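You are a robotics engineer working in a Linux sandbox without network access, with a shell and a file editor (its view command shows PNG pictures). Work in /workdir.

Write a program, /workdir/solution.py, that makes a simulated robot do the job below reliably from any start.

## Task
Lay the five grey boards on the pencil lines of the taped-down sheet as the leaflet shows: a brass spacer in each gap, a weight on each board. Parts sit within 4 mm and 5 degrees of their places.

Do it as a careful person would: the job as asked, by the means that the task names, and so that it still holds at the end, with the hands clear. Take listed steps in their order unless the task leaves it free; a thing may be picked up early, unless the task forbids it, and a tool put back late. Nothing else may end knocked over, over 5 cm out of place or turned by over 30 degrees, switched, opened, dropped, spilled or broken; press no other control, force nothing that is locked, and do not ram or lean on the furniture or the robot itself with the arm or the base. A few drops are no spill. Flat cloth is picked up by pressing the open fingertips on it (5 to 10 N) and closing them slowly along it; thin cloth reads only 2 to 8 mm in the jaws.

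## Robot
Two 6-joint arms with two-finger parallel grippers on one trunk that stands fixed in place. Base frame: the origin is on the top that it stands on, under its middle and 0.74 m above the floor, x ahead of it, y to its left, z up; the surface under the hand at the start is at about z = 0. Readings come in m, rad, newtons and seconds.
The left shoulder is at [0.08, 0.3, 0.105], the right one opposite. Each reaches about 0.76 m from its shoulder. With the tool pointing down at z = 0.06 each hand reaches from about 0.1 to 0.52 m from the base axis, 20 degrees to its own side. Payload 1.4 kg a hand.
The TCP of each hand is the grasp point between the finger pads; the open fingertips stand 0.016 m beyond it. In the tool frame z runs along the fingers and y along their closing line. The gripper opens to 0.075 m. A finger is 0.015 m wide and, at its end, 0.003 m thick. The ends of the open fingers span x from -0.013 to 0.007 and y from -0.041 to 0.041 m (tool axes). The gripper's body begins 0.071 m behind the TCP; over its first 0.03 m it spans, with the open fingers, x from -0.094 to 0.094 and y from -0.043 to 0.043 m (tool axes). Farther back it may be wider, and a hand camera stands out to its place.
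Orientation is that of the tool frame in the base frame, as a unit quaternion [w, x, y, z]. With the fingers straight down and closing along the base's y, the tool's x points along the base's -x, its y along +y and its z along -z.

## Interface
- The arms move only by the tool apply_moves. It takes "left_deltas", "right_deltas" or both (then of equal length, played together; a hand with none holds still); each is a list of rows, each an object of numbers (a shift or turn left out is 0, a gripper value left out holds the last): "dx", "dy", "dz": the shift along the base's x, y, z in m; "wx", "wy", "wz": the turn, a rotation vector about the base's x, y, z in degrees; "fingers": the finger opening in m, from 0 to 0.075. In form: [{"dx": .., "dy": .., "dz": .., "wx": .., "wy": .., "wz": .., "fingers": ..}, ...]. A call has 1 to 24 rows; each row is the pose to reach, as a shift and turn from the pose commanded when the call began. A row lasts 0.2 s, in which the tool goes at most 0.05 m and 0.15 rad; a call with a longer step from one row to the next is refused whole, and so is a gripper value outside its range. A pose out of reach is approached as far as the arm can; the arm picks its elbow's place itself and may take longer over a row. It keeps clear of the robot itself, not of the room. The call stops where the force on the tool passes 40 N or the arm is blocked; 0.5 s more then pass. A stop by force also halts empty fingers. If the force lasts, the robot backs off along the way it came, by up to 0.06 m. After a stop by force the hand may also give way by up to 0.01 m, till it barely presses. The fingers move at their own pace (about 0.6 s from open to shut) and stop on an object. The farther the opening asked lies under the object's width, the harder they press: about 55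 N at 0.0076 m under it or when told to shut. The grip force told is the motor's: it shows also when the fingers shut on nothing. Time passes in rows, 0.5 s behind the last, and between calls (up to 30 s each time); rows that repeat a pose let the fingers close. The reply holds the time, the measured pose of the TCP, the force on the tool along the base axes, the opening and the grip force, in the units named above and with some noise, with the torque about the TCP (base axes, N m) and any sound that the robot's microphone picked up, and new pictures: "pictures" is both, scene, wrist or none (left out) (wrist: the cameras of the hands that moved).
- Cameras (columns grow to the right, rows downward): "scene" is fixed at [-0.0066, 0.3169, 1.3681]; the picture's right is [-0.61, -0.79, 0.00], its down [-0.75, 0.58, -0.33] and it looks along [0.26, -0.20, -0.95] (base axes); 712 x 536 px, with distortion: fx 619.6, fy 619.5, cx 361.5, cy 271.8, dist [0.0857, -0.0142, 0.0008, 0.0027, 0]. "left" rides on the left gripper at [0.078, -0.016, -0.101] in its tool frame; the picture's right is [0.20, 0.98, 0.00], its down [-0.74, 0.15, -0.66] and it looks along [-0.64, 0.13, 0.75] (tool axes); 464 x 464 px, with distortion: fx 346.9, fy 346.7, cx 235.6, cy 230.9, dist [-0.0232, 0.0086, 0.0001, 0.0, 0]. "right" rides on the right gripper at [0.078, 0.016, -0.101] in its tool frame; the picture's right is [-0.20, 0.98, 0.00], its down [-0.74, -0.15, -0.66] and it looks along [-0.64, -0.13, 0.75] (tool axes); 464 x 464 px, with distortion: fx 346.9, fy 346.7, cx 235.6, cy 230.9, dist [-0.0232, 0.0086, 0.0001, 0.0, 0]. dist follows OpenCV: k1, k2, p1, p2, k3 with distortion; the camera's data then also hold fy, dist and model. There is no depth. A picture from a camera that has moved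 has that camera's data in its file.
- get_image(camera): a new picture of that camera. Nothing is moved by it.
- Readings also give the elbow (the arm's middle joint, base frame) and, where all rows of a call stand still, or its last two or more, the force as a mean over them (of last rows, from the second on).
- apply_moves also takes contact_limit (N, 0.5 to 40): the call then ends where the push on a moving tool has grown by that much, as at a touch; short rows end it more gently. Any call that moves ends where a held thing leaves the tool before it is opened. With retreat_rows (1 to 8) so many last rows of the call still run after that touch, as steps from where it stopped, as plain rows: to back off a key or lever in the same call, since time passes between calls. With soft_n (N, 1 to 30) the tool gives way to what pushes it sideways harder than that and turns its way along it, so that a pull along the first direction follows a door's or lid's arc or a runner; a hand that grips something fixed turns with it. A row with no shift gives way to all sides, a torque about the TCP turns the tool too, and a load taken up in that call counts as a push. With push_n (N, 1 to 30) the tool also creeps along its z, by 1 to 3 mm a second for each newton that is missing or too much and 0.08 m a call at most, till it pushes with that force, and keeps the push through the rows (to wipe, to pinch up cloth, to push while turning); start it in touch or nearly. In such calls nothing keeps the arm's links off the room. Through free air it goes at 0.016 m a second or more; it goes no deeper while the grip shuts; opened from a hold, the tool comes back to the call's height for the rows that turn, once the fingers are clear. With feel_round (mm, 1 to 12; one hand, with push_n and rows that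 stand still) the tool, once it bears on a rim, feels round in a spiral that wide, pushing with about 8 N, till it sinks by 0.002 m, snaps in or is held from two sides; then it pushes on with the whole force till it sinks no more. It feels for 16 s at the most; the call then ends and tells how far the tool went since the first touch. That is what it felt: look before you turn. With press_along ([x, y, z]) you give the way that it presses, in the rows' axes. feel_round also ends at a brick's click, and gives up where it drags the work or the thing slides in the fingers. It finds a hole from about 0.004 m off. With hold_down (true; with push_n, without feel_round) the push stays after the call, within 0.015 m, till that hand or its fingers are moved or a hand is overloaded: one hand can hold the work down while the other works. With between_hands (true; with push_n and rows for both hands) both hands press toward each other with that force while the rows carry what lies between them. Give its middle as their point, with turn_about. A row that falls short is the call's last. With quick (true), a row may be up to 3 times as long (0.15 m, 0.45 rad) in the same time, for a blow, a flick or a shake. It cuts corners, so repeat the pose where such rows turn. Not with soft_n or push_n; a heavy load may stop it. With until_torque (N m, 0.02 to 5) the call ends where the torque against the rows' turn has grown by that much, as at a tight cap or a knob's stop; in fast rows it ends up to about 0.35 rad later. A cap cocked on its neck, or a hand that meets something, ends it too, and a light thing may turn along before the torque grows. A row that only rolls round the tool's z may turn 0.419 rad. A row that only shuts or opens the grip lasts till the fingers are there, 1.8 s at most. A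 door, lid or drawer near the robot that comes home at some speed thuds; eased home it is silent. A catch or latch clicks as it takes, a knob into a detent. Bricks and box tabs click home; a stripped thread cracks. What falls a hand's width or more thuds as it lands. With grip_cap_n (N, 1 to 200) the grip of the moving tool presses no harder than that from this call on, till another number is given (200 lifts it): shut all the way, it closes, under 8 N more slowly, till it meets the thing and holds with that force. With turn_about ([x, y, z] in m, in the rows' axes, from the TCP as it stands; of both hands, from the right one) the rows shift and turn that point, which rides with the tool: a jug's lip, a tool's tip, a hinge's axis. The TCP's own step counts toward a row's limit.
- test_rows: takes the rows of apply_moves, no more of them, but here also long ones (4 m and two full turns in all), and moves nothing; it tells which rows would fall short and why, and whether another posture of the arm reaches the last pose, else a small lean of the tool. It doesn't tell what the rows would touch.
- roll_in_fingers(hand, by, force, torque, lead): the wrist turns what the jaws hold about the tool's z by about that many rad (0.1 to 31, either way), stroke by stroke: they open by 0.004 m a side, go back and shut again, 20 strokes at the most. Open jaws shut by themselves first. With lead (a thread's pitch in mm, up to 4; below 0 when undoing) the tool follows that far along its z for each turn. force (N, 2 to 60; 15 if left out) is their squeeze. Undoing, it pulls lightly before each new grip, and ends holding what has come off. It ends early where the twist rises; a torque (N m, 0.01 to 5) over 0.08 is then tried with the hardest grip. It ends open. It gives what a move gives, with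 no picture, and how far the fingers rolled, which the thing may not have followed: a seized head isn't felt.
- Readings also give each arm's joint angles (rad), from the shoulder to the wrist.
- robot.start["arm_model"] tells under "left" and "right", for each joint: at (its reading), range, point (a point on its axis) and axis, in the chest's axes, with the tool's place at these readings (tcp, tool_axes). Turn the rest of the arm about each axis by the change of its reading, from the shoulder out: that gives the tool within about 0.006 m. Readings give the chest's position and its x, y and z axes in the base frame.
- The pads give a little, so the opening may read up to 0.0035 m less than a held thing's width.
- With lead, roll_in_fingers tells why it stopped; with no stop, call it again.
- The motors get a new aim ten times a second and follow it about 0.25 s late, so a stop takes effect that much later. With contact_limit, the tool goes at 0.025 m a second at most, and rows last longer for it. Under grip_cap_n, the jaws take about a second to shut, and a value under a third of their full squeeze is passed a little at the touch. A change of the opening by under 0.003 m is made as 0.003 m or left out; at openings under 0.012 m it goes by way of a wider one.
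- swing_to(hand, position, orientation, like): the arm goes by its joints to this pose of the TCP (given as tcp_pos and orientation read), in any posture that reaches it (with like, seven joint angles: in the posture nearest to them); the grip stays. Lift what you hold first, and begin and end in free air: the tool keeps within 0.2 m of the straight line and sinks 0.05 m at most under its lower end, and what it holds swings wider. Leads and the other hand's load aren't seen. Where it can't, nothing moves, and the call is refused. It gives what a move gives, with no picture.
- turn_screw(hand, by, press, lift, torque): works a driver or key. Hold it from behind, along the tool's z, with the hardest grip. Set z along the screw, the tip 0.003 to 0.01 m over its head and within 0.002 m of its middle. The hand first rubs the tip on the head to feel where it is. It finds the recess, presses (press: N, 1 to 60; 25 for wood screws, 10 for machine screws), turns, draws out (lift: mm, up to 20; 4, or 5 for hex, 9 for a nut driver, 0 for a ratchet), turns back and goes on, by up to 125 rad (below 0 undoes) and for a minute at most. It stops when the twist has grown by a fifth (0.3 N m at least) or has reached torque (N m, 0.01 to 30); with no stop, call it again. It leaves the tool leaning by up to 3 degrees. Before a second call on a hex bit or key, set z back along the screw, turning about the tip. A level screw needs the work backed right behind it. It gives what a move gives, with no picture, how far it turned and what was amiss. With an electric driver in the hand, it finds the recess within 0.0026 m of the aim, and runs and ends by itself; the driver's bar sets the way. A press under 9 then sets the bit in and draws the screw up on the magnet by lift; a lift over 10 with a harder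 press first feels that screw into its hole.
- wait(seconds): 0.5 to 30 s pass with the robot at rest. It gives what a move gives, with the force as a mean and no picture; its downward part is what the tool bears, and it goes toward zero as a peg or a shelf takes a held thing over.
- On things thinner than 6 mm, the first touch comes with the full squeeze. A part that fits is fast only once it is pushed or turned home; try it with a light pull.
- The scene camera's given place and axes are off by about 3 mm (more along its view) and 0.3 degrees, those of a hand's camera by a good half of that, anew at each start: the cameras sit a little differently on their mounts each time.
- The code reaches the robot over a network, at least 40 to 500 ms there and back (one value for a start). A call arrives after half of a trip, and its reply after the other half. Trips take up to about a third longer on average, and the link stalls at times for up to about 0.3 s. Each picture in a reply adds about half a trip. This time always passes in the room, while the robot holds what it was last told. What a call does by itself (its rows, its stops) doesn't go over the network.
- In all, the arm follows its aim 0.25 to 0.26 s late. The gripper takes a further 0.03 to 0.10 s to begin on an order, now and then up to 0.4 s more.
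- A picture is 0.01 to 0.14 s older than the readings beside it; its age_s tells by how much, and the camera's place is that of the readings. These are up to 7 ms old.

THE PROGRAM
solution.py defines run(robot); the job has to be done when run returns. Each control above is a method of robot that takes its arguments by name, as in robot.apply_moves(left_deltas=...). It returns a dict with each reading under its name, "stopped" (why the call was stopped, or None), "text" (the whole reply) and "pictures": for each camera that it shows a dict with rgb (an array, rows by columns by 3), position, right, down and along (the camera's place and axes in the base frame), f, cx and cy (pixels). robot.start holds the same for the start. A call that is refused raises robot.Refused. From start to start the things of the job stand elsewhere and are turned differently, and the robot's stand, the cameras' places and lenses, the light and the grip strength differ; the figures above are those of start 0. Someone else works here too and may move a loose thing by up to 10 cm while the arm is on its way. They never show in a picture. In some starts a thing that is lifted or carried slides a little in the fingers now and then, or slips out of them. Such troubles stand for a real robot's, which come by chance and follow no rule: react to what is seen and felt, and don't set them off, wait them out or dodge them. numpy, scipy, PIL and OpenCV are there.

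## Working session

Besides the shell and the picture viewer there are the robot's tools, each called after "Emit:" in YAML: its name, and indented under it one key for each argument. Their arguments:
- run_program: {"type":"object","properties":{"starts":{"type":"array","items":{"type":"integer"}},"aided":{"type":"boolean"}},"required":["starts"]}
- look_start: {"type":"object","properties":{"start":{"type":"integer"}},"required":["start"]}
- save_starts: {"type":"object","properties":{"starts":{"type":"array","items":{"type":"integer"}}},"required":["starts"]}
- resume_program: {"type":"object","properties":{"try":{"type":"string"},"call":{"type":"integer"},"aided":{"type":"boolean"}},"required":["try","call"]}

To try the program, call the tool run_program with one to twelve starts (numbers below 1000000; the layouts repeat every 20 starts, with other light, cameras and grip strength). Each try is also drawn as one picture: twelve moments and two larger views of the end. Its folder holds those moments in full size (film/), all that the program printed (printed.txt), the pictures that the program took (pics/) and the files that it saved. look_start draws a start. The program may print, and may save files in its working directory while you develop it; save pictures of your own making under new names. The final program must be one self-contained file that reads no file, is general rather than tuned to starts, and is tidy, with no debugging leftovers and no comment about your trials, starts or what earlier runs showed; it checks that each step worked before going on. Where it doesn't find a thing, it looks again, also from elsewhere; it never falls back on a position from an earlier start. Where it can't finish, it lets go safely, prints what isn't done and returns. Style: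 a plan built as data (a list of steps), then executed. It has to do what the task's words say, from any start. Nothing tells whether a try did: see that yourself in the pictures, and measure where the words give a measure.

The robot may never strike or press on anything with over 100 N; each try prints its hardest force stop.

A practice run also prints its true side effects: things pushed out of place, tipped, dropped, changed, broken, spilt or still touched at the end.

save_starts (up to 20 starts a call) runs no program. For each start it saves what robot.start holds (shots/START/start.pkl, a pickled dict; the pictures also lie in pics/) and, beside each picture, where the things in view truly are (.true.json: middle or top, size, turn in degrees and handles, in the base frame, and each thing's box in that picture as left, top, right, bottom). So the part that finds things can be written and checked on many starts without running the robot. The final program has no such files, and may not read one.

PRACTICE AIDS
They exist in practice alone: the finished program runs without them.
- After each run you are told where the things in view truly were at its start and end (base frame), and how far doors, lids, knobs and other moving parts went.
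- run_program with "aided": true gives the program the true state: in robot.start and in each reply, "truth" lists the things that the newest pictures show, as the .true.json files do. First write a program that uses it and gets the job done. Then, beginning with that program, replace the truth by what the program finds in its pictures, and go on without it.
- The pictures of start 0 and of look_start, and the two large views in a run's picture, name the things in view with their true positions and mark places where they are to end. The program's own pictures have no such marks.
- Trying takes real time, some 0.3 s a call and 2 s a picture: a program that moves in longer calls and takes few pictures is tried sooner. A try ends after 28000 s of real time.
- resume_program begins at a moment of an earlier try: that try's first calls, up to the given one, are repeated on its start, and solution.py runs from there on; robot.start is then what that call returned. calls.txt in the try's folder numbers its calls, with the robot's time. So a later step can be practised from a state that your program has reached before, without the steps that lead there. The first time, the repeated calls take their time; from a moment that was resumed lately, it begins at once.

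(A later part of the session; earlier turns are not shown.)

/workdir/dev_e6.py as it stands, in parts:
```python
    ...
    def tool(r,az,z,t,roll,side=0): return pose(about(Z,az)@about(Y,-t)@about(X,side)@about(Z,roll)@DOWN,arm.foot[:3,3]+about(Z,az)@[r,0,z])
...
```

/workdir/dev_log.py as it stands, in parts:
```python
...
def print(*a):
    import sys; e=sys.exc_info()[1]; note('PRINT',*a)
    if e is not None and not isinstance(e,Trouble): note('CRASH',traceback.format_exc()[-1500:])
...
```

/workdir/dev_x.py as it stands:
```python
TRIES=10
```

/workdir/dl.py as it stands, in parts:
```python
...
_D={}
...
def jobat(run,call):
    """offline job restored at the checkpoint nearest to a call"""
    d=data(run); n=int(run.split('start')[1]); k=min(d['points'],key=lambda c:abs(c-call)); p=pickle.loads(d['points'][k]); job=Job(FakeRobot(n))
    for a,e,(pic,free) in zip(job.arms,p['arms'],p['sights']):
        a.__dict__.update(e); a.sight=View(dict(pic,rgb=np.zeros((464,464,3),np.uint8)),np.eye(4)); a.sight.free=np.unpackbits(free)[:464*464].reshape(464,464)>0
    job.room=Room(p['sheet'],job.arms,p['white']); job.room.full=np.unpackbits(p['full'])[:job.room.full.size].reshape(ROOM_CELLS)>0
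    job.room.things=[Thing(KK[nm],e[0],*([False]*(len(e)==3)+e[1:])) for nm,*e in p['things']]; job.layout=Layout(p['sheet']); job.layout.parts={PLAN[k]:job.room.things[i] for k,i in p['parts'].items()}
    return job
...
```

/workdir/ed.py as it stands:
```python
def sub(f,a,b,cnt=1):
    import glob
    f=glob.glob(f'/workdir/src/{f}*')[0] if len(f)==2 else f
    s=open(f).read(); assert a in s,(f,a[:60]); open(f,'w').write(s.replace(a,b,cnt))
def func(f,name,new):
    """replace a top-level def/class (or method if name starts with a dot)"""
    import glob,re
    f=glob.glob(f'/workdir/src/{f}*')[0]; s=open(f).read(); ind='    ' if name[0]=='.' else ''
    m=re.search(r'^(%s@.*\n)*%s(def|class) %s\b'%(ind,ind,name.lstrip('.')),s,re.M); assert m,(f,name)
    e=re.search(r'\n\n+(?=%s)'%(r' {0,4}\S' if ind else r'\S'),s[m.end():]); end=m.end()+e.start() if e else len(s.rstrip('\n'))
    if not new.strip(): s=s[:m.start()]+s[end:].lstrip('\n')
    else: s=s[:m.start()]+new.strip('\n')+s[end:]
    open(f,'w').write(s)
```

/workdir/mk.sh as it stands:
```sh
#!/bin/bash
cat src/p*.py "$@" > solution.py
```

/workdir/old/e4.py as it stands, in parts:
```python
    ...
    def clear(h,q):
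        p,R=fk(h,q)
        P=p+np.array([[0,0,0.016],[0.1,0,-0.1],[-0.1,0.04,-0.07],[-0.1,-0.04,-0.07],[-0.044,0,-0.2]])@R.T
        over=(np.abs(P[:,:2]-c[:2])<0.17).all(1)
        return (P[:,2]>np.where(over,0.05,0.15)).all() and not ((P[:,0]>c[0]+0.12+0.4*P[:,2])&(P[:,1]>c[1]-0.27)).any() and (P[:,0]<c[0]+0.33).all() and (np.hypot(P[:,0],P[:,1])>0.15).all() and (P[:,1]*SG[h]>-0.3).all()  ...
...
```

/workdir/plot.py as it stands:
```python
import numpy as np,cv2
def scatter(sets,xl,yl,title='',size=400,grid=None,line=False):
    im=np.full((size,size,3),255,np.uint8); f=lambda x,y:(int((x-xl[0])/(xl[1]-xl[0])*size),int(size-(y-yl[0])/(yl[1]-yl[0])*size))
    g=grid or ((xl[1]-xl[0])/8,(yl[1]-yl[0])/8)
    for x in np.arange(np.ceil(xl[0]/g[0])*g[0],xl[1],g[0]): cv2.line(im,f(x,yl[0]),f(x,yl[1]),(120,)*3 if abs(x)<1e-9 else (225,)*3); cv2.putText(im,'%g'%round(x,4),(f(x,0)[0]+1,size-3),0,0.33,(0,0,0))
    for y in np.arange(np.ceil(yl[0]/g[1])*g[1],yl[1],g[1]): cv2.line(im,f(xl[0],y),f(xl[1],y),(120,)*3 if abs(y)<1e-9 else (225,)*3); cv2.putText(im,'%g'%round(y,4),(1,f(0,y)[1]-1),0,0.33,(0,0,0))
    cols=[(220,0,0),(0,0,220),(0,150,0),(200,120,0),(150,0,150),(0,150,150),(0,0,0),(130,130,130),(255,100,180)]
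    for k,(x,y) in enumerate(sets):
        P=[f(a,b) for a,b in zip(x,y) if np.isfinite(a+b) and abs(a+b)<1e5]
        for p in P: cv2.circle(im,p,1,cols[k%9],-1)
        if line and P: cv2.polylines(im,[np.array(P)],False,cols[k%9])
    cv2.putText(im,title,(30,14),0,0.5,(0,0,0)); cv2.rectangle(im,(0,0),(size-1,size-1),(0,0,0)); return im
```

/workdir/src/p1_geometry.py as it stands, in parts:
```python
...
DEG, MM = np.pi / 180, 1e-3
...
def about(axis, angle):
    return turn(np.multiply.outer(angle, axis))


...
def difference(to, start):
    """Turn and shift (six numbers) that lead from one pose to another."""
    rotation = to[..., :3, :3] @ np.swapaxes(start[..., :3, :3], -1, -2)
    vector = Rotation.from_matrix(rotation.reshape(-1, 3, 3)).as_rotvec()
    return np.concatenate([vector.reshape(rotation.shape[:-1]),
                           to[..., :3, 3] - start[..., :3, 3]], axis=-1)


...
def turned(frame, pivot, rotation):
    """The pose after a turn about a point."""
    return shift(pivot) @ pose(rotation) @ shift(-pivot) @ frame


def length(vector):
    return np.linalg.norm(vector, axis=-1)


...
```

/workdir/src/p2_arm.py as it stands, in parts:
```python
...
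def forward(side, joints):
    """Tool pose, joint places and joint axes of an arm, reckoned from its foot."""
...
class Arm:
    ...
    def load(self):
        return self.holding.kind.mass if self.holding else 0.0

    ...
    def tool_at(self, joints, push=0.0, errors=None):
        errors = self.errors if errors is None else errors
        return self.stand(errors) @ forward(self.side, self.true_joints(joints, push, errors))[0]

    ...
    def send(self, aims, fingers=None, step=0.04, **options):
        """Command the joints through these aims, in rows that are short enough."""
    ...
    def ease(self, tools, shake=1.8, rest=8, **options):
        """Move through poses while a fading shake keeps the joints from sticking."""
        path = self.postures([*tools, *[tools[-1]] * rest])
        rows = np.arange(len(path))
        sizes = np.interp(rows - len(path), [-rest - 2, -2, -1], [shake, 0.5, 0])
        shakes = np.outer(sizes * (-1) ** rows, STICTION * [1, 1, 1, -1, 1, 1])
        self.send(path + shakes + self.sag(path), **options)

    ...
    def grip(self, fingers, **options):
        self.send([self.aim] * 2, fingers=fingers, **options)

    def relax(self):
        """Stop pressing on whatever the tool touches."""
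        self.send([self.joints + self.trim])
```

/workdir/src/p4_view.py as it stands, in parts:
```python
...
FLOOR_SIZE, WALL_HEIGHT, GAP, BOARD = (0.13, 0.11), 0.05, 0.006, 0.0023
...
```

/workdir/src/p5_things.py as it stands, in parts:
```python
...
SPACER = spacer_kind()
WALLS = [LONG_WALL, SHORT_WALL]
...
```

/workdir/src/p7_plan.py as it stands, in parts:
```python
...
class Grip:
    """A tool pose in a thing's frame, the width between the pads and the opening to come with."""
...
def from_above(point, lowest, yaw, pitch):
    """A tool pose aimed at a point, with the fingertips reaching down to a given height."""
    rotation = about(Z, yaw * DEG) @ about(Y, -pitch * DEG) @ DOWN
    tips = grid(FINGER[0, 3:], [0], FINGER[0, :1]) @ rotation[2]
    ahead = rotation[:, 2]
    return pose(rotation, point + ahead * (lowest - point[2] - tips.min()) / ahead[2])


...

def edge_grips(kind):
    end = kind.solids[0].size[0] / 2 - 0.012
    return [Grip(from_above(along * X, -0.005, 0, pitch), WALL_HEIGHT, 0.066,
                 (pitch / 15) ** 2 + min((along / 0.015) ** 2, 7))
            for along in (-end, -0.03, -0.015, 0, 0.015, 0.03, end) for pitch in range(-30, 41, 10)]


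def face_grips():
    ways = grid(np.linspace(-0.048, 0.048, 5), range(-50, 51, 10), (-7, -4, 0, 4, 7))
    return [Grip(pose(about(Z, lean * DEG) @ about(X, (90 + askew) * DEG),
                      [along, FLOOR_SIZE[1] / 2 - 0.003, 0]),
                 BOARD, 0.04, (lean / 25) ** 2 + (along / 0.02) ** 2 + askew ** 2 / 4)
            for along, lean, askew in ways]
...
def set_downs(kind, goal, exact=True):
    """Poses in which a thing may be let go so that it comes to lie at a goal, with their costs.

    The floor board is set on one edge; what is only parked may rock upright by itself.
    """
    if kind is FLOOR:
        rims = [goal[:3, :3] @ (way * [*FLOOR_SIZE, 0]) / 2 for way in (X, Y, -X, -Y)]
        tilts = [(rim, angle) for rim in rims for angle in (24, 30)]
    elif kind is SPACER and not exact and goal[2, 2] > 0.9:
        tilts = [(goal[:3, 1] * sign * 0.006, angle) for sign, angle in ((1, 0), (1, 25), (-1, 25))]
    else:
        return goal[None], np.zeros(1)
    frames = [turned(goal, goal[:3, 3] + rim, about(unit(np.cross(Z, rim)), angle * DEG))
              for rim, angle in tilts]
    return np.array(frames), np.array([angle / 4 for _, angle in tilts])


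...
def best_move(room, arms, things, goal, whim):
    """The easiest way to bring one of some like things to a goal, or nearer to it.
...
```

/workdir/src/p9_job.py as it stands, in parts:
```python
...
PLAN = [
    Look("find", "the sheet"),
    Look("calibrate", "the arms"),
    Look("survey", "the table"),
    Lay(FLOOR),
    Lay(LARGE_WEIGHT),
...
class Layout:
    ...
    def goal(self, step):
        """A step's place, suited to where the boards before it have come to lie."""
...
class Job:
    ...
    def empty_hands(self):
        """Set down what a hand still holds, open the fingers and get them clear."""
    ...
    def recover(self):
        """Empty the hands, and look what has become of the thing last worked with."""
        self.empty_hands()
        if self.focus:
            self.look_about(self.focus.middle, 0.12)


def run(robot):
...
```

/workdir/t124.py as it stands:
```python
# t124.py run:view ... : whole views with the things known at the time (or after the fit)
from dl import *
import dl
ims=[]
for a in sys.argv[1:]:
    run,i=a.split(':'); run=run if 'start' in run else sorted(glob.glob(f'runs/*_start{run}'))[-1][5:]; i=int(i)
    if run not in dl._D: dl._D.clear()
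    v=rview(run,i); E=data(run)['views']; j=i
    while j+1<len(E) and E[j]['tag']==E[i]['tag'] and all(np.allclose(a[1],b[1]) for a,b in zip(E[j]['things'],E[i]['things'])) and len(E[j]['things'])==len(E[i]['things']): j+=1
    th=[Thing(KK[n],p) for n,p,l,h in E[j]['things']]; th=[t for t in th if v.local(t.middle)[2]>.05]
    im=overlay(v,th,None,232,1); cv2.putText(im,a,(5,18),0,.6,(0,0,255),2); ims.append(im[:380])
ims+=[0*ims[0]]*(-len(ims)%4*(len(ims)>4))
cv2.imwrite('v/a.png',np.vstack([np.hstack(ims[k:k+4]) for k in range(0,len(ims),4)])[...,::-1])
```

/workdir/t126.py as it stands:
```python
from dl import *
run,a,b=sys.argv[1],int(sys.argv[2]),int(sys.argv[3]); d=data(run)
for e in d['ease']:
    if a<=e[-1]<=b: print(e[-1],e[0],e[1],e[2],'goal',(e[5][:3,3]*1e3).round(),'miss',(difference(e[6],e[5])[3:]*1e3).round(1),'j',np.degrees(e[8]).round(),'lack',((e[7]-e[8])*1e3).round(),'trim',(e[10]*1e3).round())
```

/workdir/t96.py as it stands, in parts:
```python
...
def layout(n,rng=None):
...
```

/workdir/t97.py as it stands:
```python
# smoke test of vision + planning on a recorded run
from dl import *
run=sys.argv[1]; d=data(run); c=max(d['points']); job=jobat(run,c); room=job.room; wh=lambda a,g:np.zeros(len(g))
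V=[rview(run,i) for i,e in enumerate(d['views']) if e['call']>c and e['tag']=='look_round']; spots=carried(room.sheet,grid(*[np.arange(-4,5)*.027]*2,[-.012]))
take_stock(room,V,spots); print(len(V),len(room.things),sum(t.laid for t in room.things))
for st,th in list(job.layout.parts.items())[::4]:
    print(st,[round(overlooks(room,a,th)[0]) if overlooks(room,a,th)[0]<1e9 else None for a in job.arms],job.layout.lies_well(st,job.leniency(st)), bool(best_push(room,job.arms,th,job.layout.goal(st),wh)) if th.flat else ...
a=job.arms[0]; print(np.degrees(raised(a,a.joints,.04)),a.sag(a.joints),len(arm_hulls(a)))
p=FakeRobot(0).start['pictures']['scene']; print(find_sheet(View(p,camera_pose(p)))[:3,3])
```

```bash
cd /workdir && export OMP_NUM_THREADS=1 && grep -n -E "^ +(21[1-9]|22[0-9]) " runs/035_start243/events.txt | cut -c1-420; python t126.py 035_start243 211 250; python t124.py 243:72 243:73 243:74 243:75 243:78 243:79 243:86 243:87
```

```text
37:  211    520 stock 72 fbo lwa lwe ssp ssp ssp ssp swa swa swe swe swe swe
38:  211    520 ADVANCE long wall (right)
39:  211    520 MOVE long wall [319.9 386.5 23.8] left cost 13 tilt 10 w 0.05 final
40:  215    528   fit locate long wall [72, 73] 0.82 [0.0 0.9 -0.5] [0.0 -0.1 0.0]
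41:  221    544 PRINT lay long wall (right): the fingers did not get hold of the long wall
42:  223    548 TEXT None left hand out of reach, approached as far as the arm can: row 1 (row 1: the arm can't take that pose from this posture; short by 0.0 m and 0.07 rad) 0.0191 0.0748
43:  223    548 PRINT lay long wall (right): the left arm stopped short (out of reach)
217 left pick 0.0 goal [316. 386.  49.] miss [ 0.9 -3.1  0.4] j [-18.   3. 118.  49.  90.  -3.] lack [-10.  -4.   6.  -7.  -1.  -7.] trim [ 0.  0. -0.  0. -0. -0.]
218 left pick 0.0 goal [316. 386.  49.] miss [ 1.2 -2.3  0.3] j [-18.   3. 118.  49.  90.  -3.] lack [-9. -4.  6. -5. -3. -9.] trim [-6. -3.  4. -4. -1. -4.]
219 left pick 0.0 goal [316. 386.  49.] miss [-0.5 -1.8  0.9] j [-19.   2. 118.  49.  90.  -3.] lack [-5.  4.  0. -5. -1. -2.] trim [-11.  -5.   7.  -7.  -2. -10.]
220 left pick 0.0 goal [318. 387.  35.] miss [-0.3  0.1  1.8] j [-19.   4. 120.  46.  90.  -4.] lack [ 1.  6.  2. -5.  1.  5.] trim [-14.  -3.   7. -10.  -3. -11.]
240 left pick 0.0 goal [456. 488.  47.] miss [  0.7 -18.5  -7.1] j [-22.  50.  53.  77.  90. -21.] lack [ -31.   42. -104.   62.   13.  -35.] trim [-0. -0.  0. -0. -0. -0.]
241 left pick 0.0 goal [456. 488.  47.] miss [  2.8 -18.1  -7.2] j [-22.  50.  52.  77.  90. -21.] lack [-33.  37. -95.  63.  10. -35.] trim [-0. -0.  0. -0. -0. -0.]
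242 left pick 0.0 goal [456. 488.  47.] miss [  0.1 -17.8  -7.3] j [-22.  50.  52.  78.  90. -21.] lack [-29.  36. -94.  52.  12. -33.] trim [-0. -0.  0. -0. -0. -0.]
243 left pick 0.0 goal [456. 488.  47.] miss [ -0.5 -16.7  -8.2] j [-22.  50.  53.  78.  90. -21.] lack [-28.  35. -97.  54.  10. -30.] trim [-0. -0.  0. -0. -0. -0.]
```

View /workdir/v/a.png

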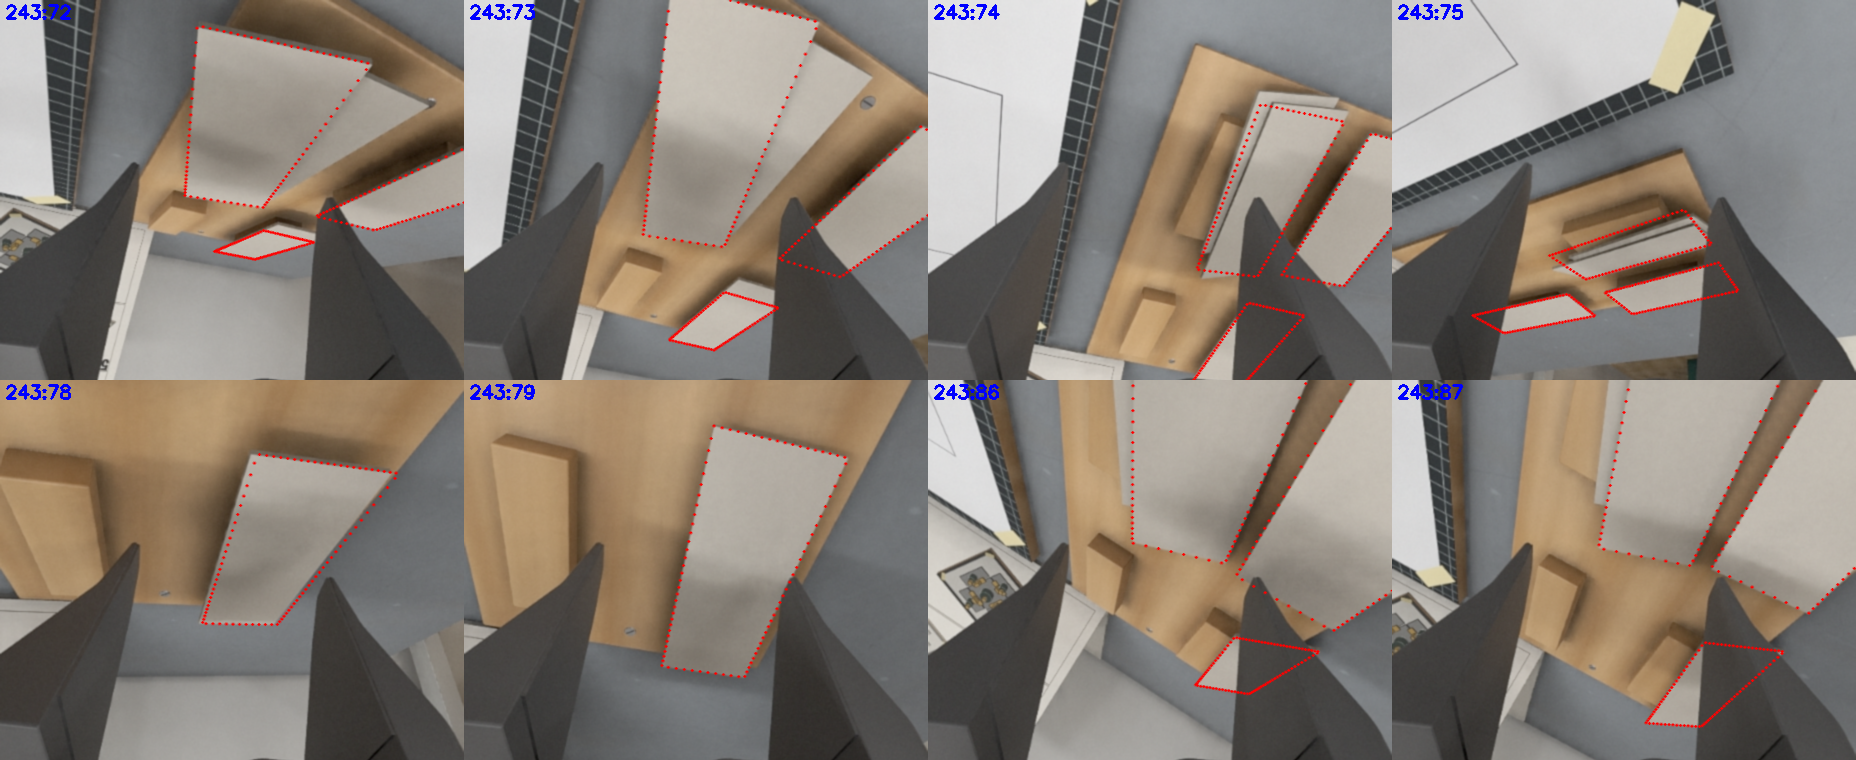

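```bash
cd /workdir && export OMP_NUM_THREADS=1 && cat > t128.py <<'EOF'
from dl import *
import gzip,os
A=[]
for f in sorted(glob.glob('runs/0[23][459]_start*/small.gz')):
    d=pickle.load(gzip.open(f)); r=np.array([np.r_[e['aim']-e['joints'],e['call']] for e in d['views'] if e['tag'] in('look_round','locate','calibrate') and e['name']!='scene'])
    m=np.abs(r[:,:6]).max(1); print(f[5:17],(np.abs(r[:,:6]).max(0)*1e3).round(),(m>.02).sum(),r[m>.02,6][:3])
    if '243' not in f: A.append(r[:,:6])
A=np.vstack(A)*1e3; print(A.mean(0),A.std(0),np.percentile(np.abs(A),99,axis=0))
EOF
python t128.py; grep -h -c "out of reach" runs/0[23]*/events.txt | sort | uniq -c
```

```text
029_start162 [17. 15. 19. 16. 13. 15.] 0 []
029_start164 [26. 16. 29. 16. 15. 24.] 4 [ 54.  98. 102.]
029_start165 [14. 23. 34. 25. 11. 15.] 7 [69. 86. 98.]
029_start166 [26. 28. 40. 24. 19. 25.] 12 [ 51.  93. 146.]
029_start167 [17. 20. 28. 15. 11. 18.] 3 [ 88. 363. 406.]
029_start169 [152. 180. 172. 262.  74. 369.] 237 [18. 75. 94.]
029_start170 [29. 26. 42. 24. 19. 25.] 26 [ 70.  74. 118.]
029_start171 [28. 32. 45. 31. 15. 42.] 19 [14. 16. 47.]
029_start173 [18. 26. 50. 31. 23. 22.] 3 [ 14. 111. 181.]
029_start174 [16. 26. 56. 27. 17. 18.] 5 [101. 287. 366.]
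029_start178 [21. 18. 21. 20. 24. 15.] 3 [ 30.  48. 210.]
034_start208 [14. 52. 70. 37. 18. 19.] 37 [ 42.  58. 186.]
034_start215 [ 34.  55. 107.  58.  22.  35.] 209 [ 85. 226. 284.]
034_start225 [19. 44. 62. 37. 13. 26.] 25 [28. 36. 95.]
034_start237 [16. 43. 71. 32. 12. 17.] 37 [43. 63. 86.]
034_start249 [20. 24. 47. 27. 16. 20.] 9 [102. 191. 231.]
034_start260 [20. 33. 37. 33. 17. 15.] 24 [164. 203. 209.]
035_start217 [22. 34. 43. 29. 16. 22.] 18 [37. 49. 91.]
035_start227 [21. 25. 31. 23.  9. 28.] 12 [ 43.  70. 114.]
035_start231 [17. 30. 60. 34. 17. 24.] 14 [27. 35. 92.]
035_start243 [ 72. 108. 219. 115.  22.  76.] 42 [32. 70. 81.]
035_start253 [13. 51. 82. 46. 18. 23.] 15 [  9. 206. 210.]
035_start262 [17. 37. 58. 36. 21. 21.] 25 [ 39. 227. 229.]
[ 0.32  3.81 -3.    0.44 -0.15 -3.68] [ 7.84 10.94 15.52 10.57  7.17 22.39] [ 24.34  41.23  63.36  33.95  27.51 122.35]
     51 0
      1 17
      1 2
      1 4
      1 5
      1 9
```

```bash
cd /workdir && export OMP_NUM_THREADS=1 && cat > t129.py <<'EOF'
from dl import *
import gzip,os
import matplotlib
EOF
cat plot.py | head -20; cat > t129.py <<'EOF'
from dl import *
import gzip,os
for run,a,b in (('034_start208',30,60),('034_start208',180,260),('029_start169',60,100)):
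    d=pickle.load(gzip.open(f'runs/{run}/small.gz')); print(run)
    for e in d['views']:
        if e['name']!='scene' and a<=e['call']<=b and e['tag']!='locate':
            s=1 if e['name']=='left' else -1; f=forward(s,e['joints'])[0]; x=difference(f,forward(s,e['aim'])[0])
            print(e['call'],e['name'][0],(x[3:]*1e3).round(),np.degrees(x[:3]).round(1),'j',np.degrees(e['joints']).round().astype(int),((e['aim']-e['joints'])*1e3).round().astype(int))
EOF
python t129.py; grep -c "out of reach" runs/0[23]*/events.txt | grep -v ":0"
```

```text
import numpy as np,cv2
def scatter(sets,xl,yl,title='',size=400,grid=None,line=False):
    im=np.full((size,size,3),255,np.uint8); f=lambda x,y:(int((x-xl[0])/(xl[1]-xl[0])*size),int(size-(y-yl[0])/(yl[1]-yl[0])*size))
    g=grid or ((xl[1]-xl[0])/8,(yl[1]-yl[0])/8)
    for x in np.arange(np.ceil(xl[0]/g[0])*g[0],xl[1],g[0]): cv2.line(im,f(x,yl[0]),f(x,yl[1]),(120,)*3 if abs(x)<1e-9 else (225,)*3); cv2.putText(im,'%g'%round(x,4),(f(x,0)[0]+1,size-3),0,0.33,(0,0,0))
    for y in np.arange(np.ceil(yl[0]/g[1])*g[1],yl[1],g[1]): cv2.line(im,f(xl[0],y),f(xl[1],y),(120,)*3 if abs(y)<1e-9 else (225,)*3); cv2.putText(im,'%g'%round(y,4),(1,f(0,y)[1]-1),0,0.33,(0,0,0))
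    cols=[(220,0,0),(0,0,220),(0,150,0),(200,120,0),(150,0,150),(0,150,150),(0,0,0),(130,130,130),(255,100,180)]
    for k,(x,y) in enumerate(sets):
        P=[f(a,b) for a,b in zip(x,y) if np.isfinite(a+b) and abs(a+b)<1e5]
        for p in P: cv2.circle(im,p,1,cols[k%9],-1)
        if line and P: cv2.polylines(im,[np.array(P)],False,cols[k%9])
    cv2.putText(im,title,(30,14),0,0.5,(0,0,0)); cv2.rectangle(im,(0,0),(size-1,size-1),(0,0,0)); return im
034_start208
31 r [-0. -0.  0.] [ 0.1 -0.  -0.5] j [  17   15   80   72   51 -112] [  1   6  -9  10   1 -10]
33 r [ 2. -1. -1.] [-0.2  0.2  0.2] j [ 59 -36 140  25 103 -96] [13 -3  1 -1 14  9]
35 r [ 1. -1. -0.] [-0.1  0.1  0.1] j [ 73  10  82  73 118 107] [ 5  2 -4  3  3  8]
37 r [-0. -1.  0.] [ 0.1  0.4 -0.2] j [ 74  30  66  76 127 -40] [ 2  2  3 -6  8 -2]
40 r [ 0. -1.  0.] [-0.5 -0.2  0.1] j [ 38 -38 124  50  75  98] [ 0 -4  7 -8 -5  9]
42 r [-2. -1.  3.] [ 0.4 -0.2 -0.1] j [39 38 51 82 80 39] [ -1  19 -22  10   3  -3]
44 r [ 0.  0. -2.] [-0.2  0.4 -0.2] j [  52   13   91   52   88 -112] [ 1 -9  9 -8  3 -3]
46 r [1. 1. 2.] [ 0.3 -0.4 -0.1] j [ -1   9  94  81  41 -20] [-1  3  2  3  6 -2]
50 l [-1.  2.  2.] [0.1 0.1 0.6] j [-21 -13 106  78  68 -65] [ 7 -1 11 -9 -3 -4]
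52 l [-1.  1. -1.] [-0.5 -0.2 -0.2] j [11  7 81 83 93 17] [  6  11 -16  11  10   7]
54 l [ 1. -0. -1.] [-0.1 -0.3 -0.4] j [-67 -31 117  83 113  57] [ 0  3 -6  6  6  5]
56 l [-0.  0.  2.] [-0.  -0.2  0.3] j [ 24 -17 116  73  95  28] [ 0  5  5 -6 -2 -6]
58 l [ 1. -1.  5.] [0.5 0.1 0.1] j [ -6  36  53  84  84 -42] [ -7 -11  37 -26 -10  -7]
60 l [2. 1. 1.] [-0.4  0.2 -0.4] j [-31  -7 108  83  89  19] [ -2 -15  15  -6   3   5]
034_start208
184 l [-4.  2.  1.] [ 0.3  0.4 -0.2] j [ 19  12  89  62 108  40] [  1  12 -10  -9  -1   5]
186 l [-5.  1.  1.] [ 0.5 -0.1  0.3] j [-10  18  77  77  84 -38] [  2  21 -26   9  -9  -2]
188 l [-4.  2.  1.] [ 0.3 -0.3  0.5] j [-10  28  68  71  69 -58] [  5  26 -37  18  -6  -3]
190 l [-2. -1.  1.] [ 0.   0.  -0.1] j [-13   1 110  36  73 -26] [-1  7 -1 -7  0  1]
203 l [-1.  1.  4.] [ 0.3 -0.3  0.2] j [ 48  36  70  61 105  44] [ -3   6   4 -12  -9  -5]
208 l [-3.  2.  1.] [0.6 0.1 0.1] j [ 48  37  74  56 104  44] [ -4   4  -3 -12  -7  -5]
222 l [-4.  2.  5.] [ 0.4 -0.8  0.2] j [  0  23  81  66  87 -20] [  4  32 -28   9  -6   2]
224 l [-1.  0. -4.] [ 0.4  0.6 -0. ] j [ 8 19 76 78 97 36] [ -2  -3 -12   4  -5  -1]
226 l [-4.  0.  6.] [ 0.  -1.   0.4] j [ -8  43  42  78  71 -49] [  2  52 -70  37   0  -5]
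228 l [-3.  2. -4.] [0.2 0.1 0.1] j [-11   9 103  52  72 -49] [  6   9 -24  13  -3   5]
245 l [0. 0. 4.] [ 0.1 -0.7  0.3] j [ 17  15  93  76  91 -16] [-1 12  4 -5 -5 -6]
247 l [2. 0. 3.] [-0.1  0.1 -0.1] j [26 -1 98 75 96 33] [  6  -8  21 -13   3   7]
249 l [-2.  3.  5.] [0.  0.1 0.3] j [ -2   6  95  61  73 -44] [  8   5  14 -22   0   3]
253 r [0. 2. 1.] [ 0.3 -0.2 -0.1] j [ 52  49  38  83  82 -33] [-2 -2  9  0 -1 -4]
255 r [-0.  2. -5.] [-0.9  0.8 -0.2] j [ 37  47  35  79  72 -37] [ -5 -35  46 -29  -7  -7]
029_start169
60 r [ 2.  0. -2.] [-0.1  0.3 -0.4] j [ 57  12  82  63  97 -90] [ 4 -9  4  1  2 -4]
62 r [ 3. -0. -0.] [-0.6 -0.7  0.2] j [ 19 -15 102  67  63 -44] [ -5  -3   1   8 -14   6]
64 r [ 2. -1.  0.] [-0.3  0.1  0.1] j [ 27   6 100  53  61  36] [  3 -10  14 -12  -1   7]
66 r [ 1. -1.  0.] [ 0.6 -0.1  0.5] j [50 16 85 61 96 86] [  8  10 -15  15  10  14]
68 r [-0.  1. -2.] [-0.6  0.2 -0.3] j [44  6 93 54 87 -3] [-5 -9  5 -4 -9 -6]
70 r [ 1.  0. -0.] [ 0.2  0.2 -0.1] j [  47  -59  149   32   91 -100] [ 8 -5  0  5  9 -1]
73 r [1. 0. 1.] [-0.1 -0.2  0.3] j [ 37 -51 141  40  74  97] [ 8 -7  8 -2  9 11]
75 r [-1.  1. -1.] [-0.2 -0.2 -0.3] j [  17   18   77   74   51 -111] [ -7  11 -19  20  -6 -14]
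77 r [ 2. -1.  4.] [ 0.5 -0.4 -0.1] j [ 70  26  70  78 124  80] [ 3 14 -8  7 -3  3]
79 r [ 1.  0. -0.] [-0.3  0.5  0. ] j [  5 -22 123  57  45  18] [ -3 -10   7  -5  -5  -2]
81 r [ 0. -2.  1.] [ 0.5  0.1 -0.3] j [ 62  42  49  81 109 -44] [  4  14 -16  10   6  -1]
83 r [ 2. -2.  1.] [-0.1 -0.2 -0.6] j [ 62  -4 113  37 106 -95] [ 4 -2  3 -2 -7 -2]
86 r [ 1.  1. -3.] [-0.4  0.   0.3] j [33 -6 88 73 69 95] [-2 -5 -4  3 -4  6]
88 r [-2.  1. -1.] [-0.1 -0.3  0.1] j [10 20 84 76 44 25] [ -6  10 -15  14  -2  -6]
90 r [ 1. -1. -1.] [ 0.2  0.2 -0.2] j [  32  -16  115   43   70 -101] [ 4 -2 -4  5  4 -2]
92 r [ 1. -1. -2.] [-0.2  0.1  0.3] j [ 68 -19 106  64 111  35] [  6   2 -10   8   5  10]
94 r [-4. -1. -1.] [ 0.  -0.3 -0.3] j [36 29 58 81 75 17] [ -4  29 -49  26  -5 -10]
98 l [-1.  1.  1.] [ 0.4 -0.   0.6] j [-21 -14 106  79  67 -66] [  0   6   1   1  -7 -11]
100 l [-1.  1. -1.] [-0.3  0.3 -0.1] j [ 15   2  93  68 106  39] [ 7  2 -6  3  9  8]
runs/021_start102/events.txt:5
runs/024_start156/events.txt:4
runs/026_start149/events.txt:17
runs/034_start215/events.txt:9
runs/035_start243/events.txt:2
```

```bash
cd /workdir && export OMP_NUM_THREADS=1 && cat > t129.py <<'EOF'
from dl import *
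import gzip,os
A=[]
for f in sorted(glob.glob('runs/0[23]*_start*/small.gz')):
    d=pickle.load(gzip.open(f)); R=[]
    for e in d['views']:
        if e['name']!='scene' and e['tag']!='put':
            s=1 if e['name']=='left' else -1; x=difference(forward(s,e['joints'])[0],forward(s,e['aim'])[0]); R.append([e['call'],s,length(x[3:])*1e3,length(x[:3])/DEG])
    R=np.array(R); bad=(R[:,2]>8)|(R[:,3]>2)
    if bad.any(): print(f[5:17],bad.sum(),R[bad][:3].round(1).tolist())
    if bad.sum()<8: A.append(R)
print(np.percentile(np.vstack(A)[:,2:],[50,90,99,100],axis=0).T)
EOF
python t129.py; grep -h "out of reach" runs/034_start215/events.txt runs/024_start156/events.txt | grep TEXT | cut -c1-260 | head -7; grep -E "STOP|TEXT" runs/029_start169/events.txt | cut -c1-250 | head -4
```

```text
029_start169 180 [[1029.0, -1.0, 24.1, 4.8], [1080.0, -1.0, 34.5, 13.3], [1084.0, -1.0, 41.7, 13.5]]
029_start174 1 [[448.0, 1.0, 10.9, 1.8]]
034_start215 1 [[369.0, 1.0, 8.7, 0.5]]
034_start225 3 [[214.0, 1.0, 9.4, 0.5], [220.0, 1.0, 8.3, 0.4], [222.0, 1.0, 8.1, 0.7]]
034_start237 1 [[292.0, 1.0, 8.3, 0.4]]
034_start249 1 [[102.0, -1.0, 9.5, 0.8]]
034_start260 3 [[345.0, 1.0, 11.2, 1.2], [363.0, 1.0, 9.3, 0.8], [365.0, 1.0, 10.9, 1.1]]
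035_start227 1 [[245.0, 1.0, 10.3, 1.0]]
035_start243 34 [[228.0, 1.0, 18.2, 1.1], [230.0, 1.0, 18.3, 1.0], [232.0, 1.0, 19.5, 0.6]]
035_start262 2 [[219.0, 1.0, 8.2, 1.2], [251.0, 1.0, 8.8, 1.4]]
[[ 2.44  4.56  6.81 11.19]
 [ 0.5   0.81  1.16  1.77]]
 2453   5944 TEXT None right hand out of reach, approached as far as the arm can: row 9 (row 9: the arm would meet the robot's body; short by 0.013 m and 0.035 rad) 0.0752 0.0748
 2459   5964 TEXT None left hand out of reach, approached as far as the arm can: row 5 (row 5: the arm would meet the robot's body; short by 0.019 m and 0.052 rad) 0.0748 0.0748
 2467   5988 TEXT None right hand out of reach, approached as far as the arm can: row 9 (row 9: the arm would meet the robot's body; short by 0.02 m and 0.052 rad) 0.0752 0.0748
 2482   6034 TEXT None right hand out of reach, approached as far as the arm can: row 1 (row 1: the arm would meet the robot's body; short by 0.006 m and 0.052 rad) 0.0752 0.0748
 2483   6035 TEXT None right hand out of reach, approached as far as the arm can: row 1 (row 1: the arm would meet the robot's body; short by 0.023 m and 0.052 rad) 0.0752 0.0748
  433    917 TEXT None right hand out of reach, approached as far as the arm can: row 20 (row 20: the arm would meet the robot's body; short by 0.025 m and 0.122 rad) 0.075 0.0497
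  449    958 TEXT None right hand out of reach, approached as far as the arm can: row 22 (row 22: the arm would meet the robot's body; short by 0.017 m and 0.105 rad) 0.075 0.0497
 1081   2307 STOP stopped in row 6 (right hand): the arm was blocked (hand on something outside); the commanded pose is now the measured one stops so far: 1 | stopped in row 6 (right hand): the arm was blocked (hand on something outside); the command
 1082   2309 STOP stopped in row 7 (right hand): the arm was blocked (hand on something outside); the commanded pose is now the measured one stops so far: 2 | stopped in row 7 (right hand): the arm was blocked (hand on something outside); the command
 1083   2310 TEXT None stops so far: 2 0.0749 0.0752
 1085   2312 STOP stopped in row 5 (right hand): the arm was blocked (hand on something outside); the commanded pose is now the measured one stops so far: 3 | stopped in row 5 (right hand): the arm was blocked (hand on something outside); the command
```

```bash
cd /workdir && export OMP_NUM_THREADS=1 && cat > /tmp/e.py <<'EOF'
import sys; sys.path.insert(0,'/workdir')
from ed import *
sub('p2','''        self.send([self.joints + self.trim])
''','''        self.send([self.joints + self.trim])

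    def find_aim(self):
        """After a mishap the aim is in doubt: it is where the arm comes to rest in free air."""
        self.trim = np.zeros(6)
        self.ease([self.tool_at(self.aim)])
        self.aim = self.joints
''')
sub('p9','''        self.empty_hands()
        if self.focus:''','''        self.empty_hands()
        for arm in self.arms:
            with suppress(Trouble):
                arm.find_aim()
        if self.focus:''')
func('p7','edge_grips','''
def edge_grips(kind):
    """Grips across a wall; those that are off its middle or rolled are for cramped places."""
    end = kind.solids[0].size[0] / 2 - 0.012
    ways = [(0, 0), (-0.005, 0), (0.005, 0), (0, -14), (0, 14)]
    return [Grip(turned(from_above(along * X + aside * Y, -0.005, 0, pitch),
                        np.sign(roll) * WALL_HEIGHT / 2 * Y, about(X, roll * DEG)),
                 WALL_HEIGHT, 0.066,
                 (pitch / 15) ** 2 + min((along / 0.015) ** 2, 7) + 12 * bool(aside or roll))
            for along in (-end, -0.03, -0.015, 0, 0.015, 0.03, end) for aside, roll in ways
            for pitch in range(-30, 41, 20 if aside or roll else 10)]
''')
sub('p7','''    The floor board is set on one edge; what is only parked may rock upright by itself.''','''    The floor board is set on one edge, and so may a wall be; a parked spacer may rock upright.''')
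sub('p7','''    elif kind is SPACER and not exact''','''    elif kind in WALLS:
        tilts = [(goal[:3, 1] * np.copysign(WALL_HEIGHT / 2, angle), abs(angle))
                 for angle in (0, -10, 10, -20, 20)]
    elif kind is SPACER and not exact''')
sub('p7','''np.array([angle / 4 for _, angle in tilts])''','''np.array([angle for _, angle in tilts]) * (2 if kind in WALLS else 0.25)''')
EOF
python /tmp/e.py; cat > t130.py <<'EOF'
from dl import *
import dl
wh=lambda a,g:np.zeros(len(g))
for a in sys.argv[1:]:
    run,c,k=a.split(':'); job=jobat(run,int(c)); st=PLAN[int(k)]; t=time.time(); things=[t for t in job.room.things if t.kind is st.kind and not t.laid]
    try: m=best_move(job.room,job.arms,things,job.layout.goal(st),wh); print(a,st,m.arm.name,round(m.cost),(m.grip.tool[:3,3]*1e3).round(),m.grip.tool[2,:3],'%.1fs'%(time.time()-t))
    except Trouble as e: print(a,e)
    dl._D.clear()
EOF
python t130.py 035_start253:233:6 035_start227:292:6 035_start243:298:5 035_start231:173:5 035_start231:263:7 035_start262:398:7; python t96.py 0 20 5
```

```text
035_start253:233:6 lay long wall (left) left 58 [23.  5. 12.] [-0.5   0.   -0.87] 0.5s
035_start227:292:6 lay long wall (left) left 70 [-22.  -2.   6.] [-0.49  0.24 -0.84] 0.5s
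035_start243:298:5 lay long wall (right) left 46 [-55.  -5.  12.] [-0.17  0.   -0.98] 1.1s
035_start231:173:5 lay long wall (right) left 11 [-4.  0. 12.] [-0.34  0.   -0.94] 0.9s
035_start231:263:7 lay short wall (far) left 39 [32.  0. 12.] [ 0.17  0.   -0.98] 0.9s
035_start262:398:7 lay short wall (far) left 44 [15.  0. 11.] [ 0.  0. -1.] 1.1s
0  fboR22 lweR2 lwaL11 lwaL11 swaL12 swaL10 sspL4 sspR4 sspR9 sspL28 sweR3 sweR3 sweR3 sweR3 16s
5  fboR10 lweL2 lwaL11 lwaL12 swaL11 swaL11 sspL3 sspL10 sspR22 sspL54 sweL1 sweL2 sweL3 sweR5 16s
10  fboR16 lweR3 lwaL12 lwaL11 swaL13 swaL11 sspR4 sspR7 sspR11 sspR16 sweR2 sweR2 sweR2 sweR5 15s
15  fboR22 lweR3 lwaL11 lwaL11 swaL12 swaL10 sspR4 sspR4 sspR3 sspR5 sweL2 sweR3 sweR2 sweR2 18s
```

```bash
cd /workdir && ./mk.sh dev_log.py dev_x.py && python -c "import solution" && OMP_NUM_THREADS=1 python t97.py 029_start174 | head -1; cp -r src old/src_0104c
```

```text
5 14 10
```

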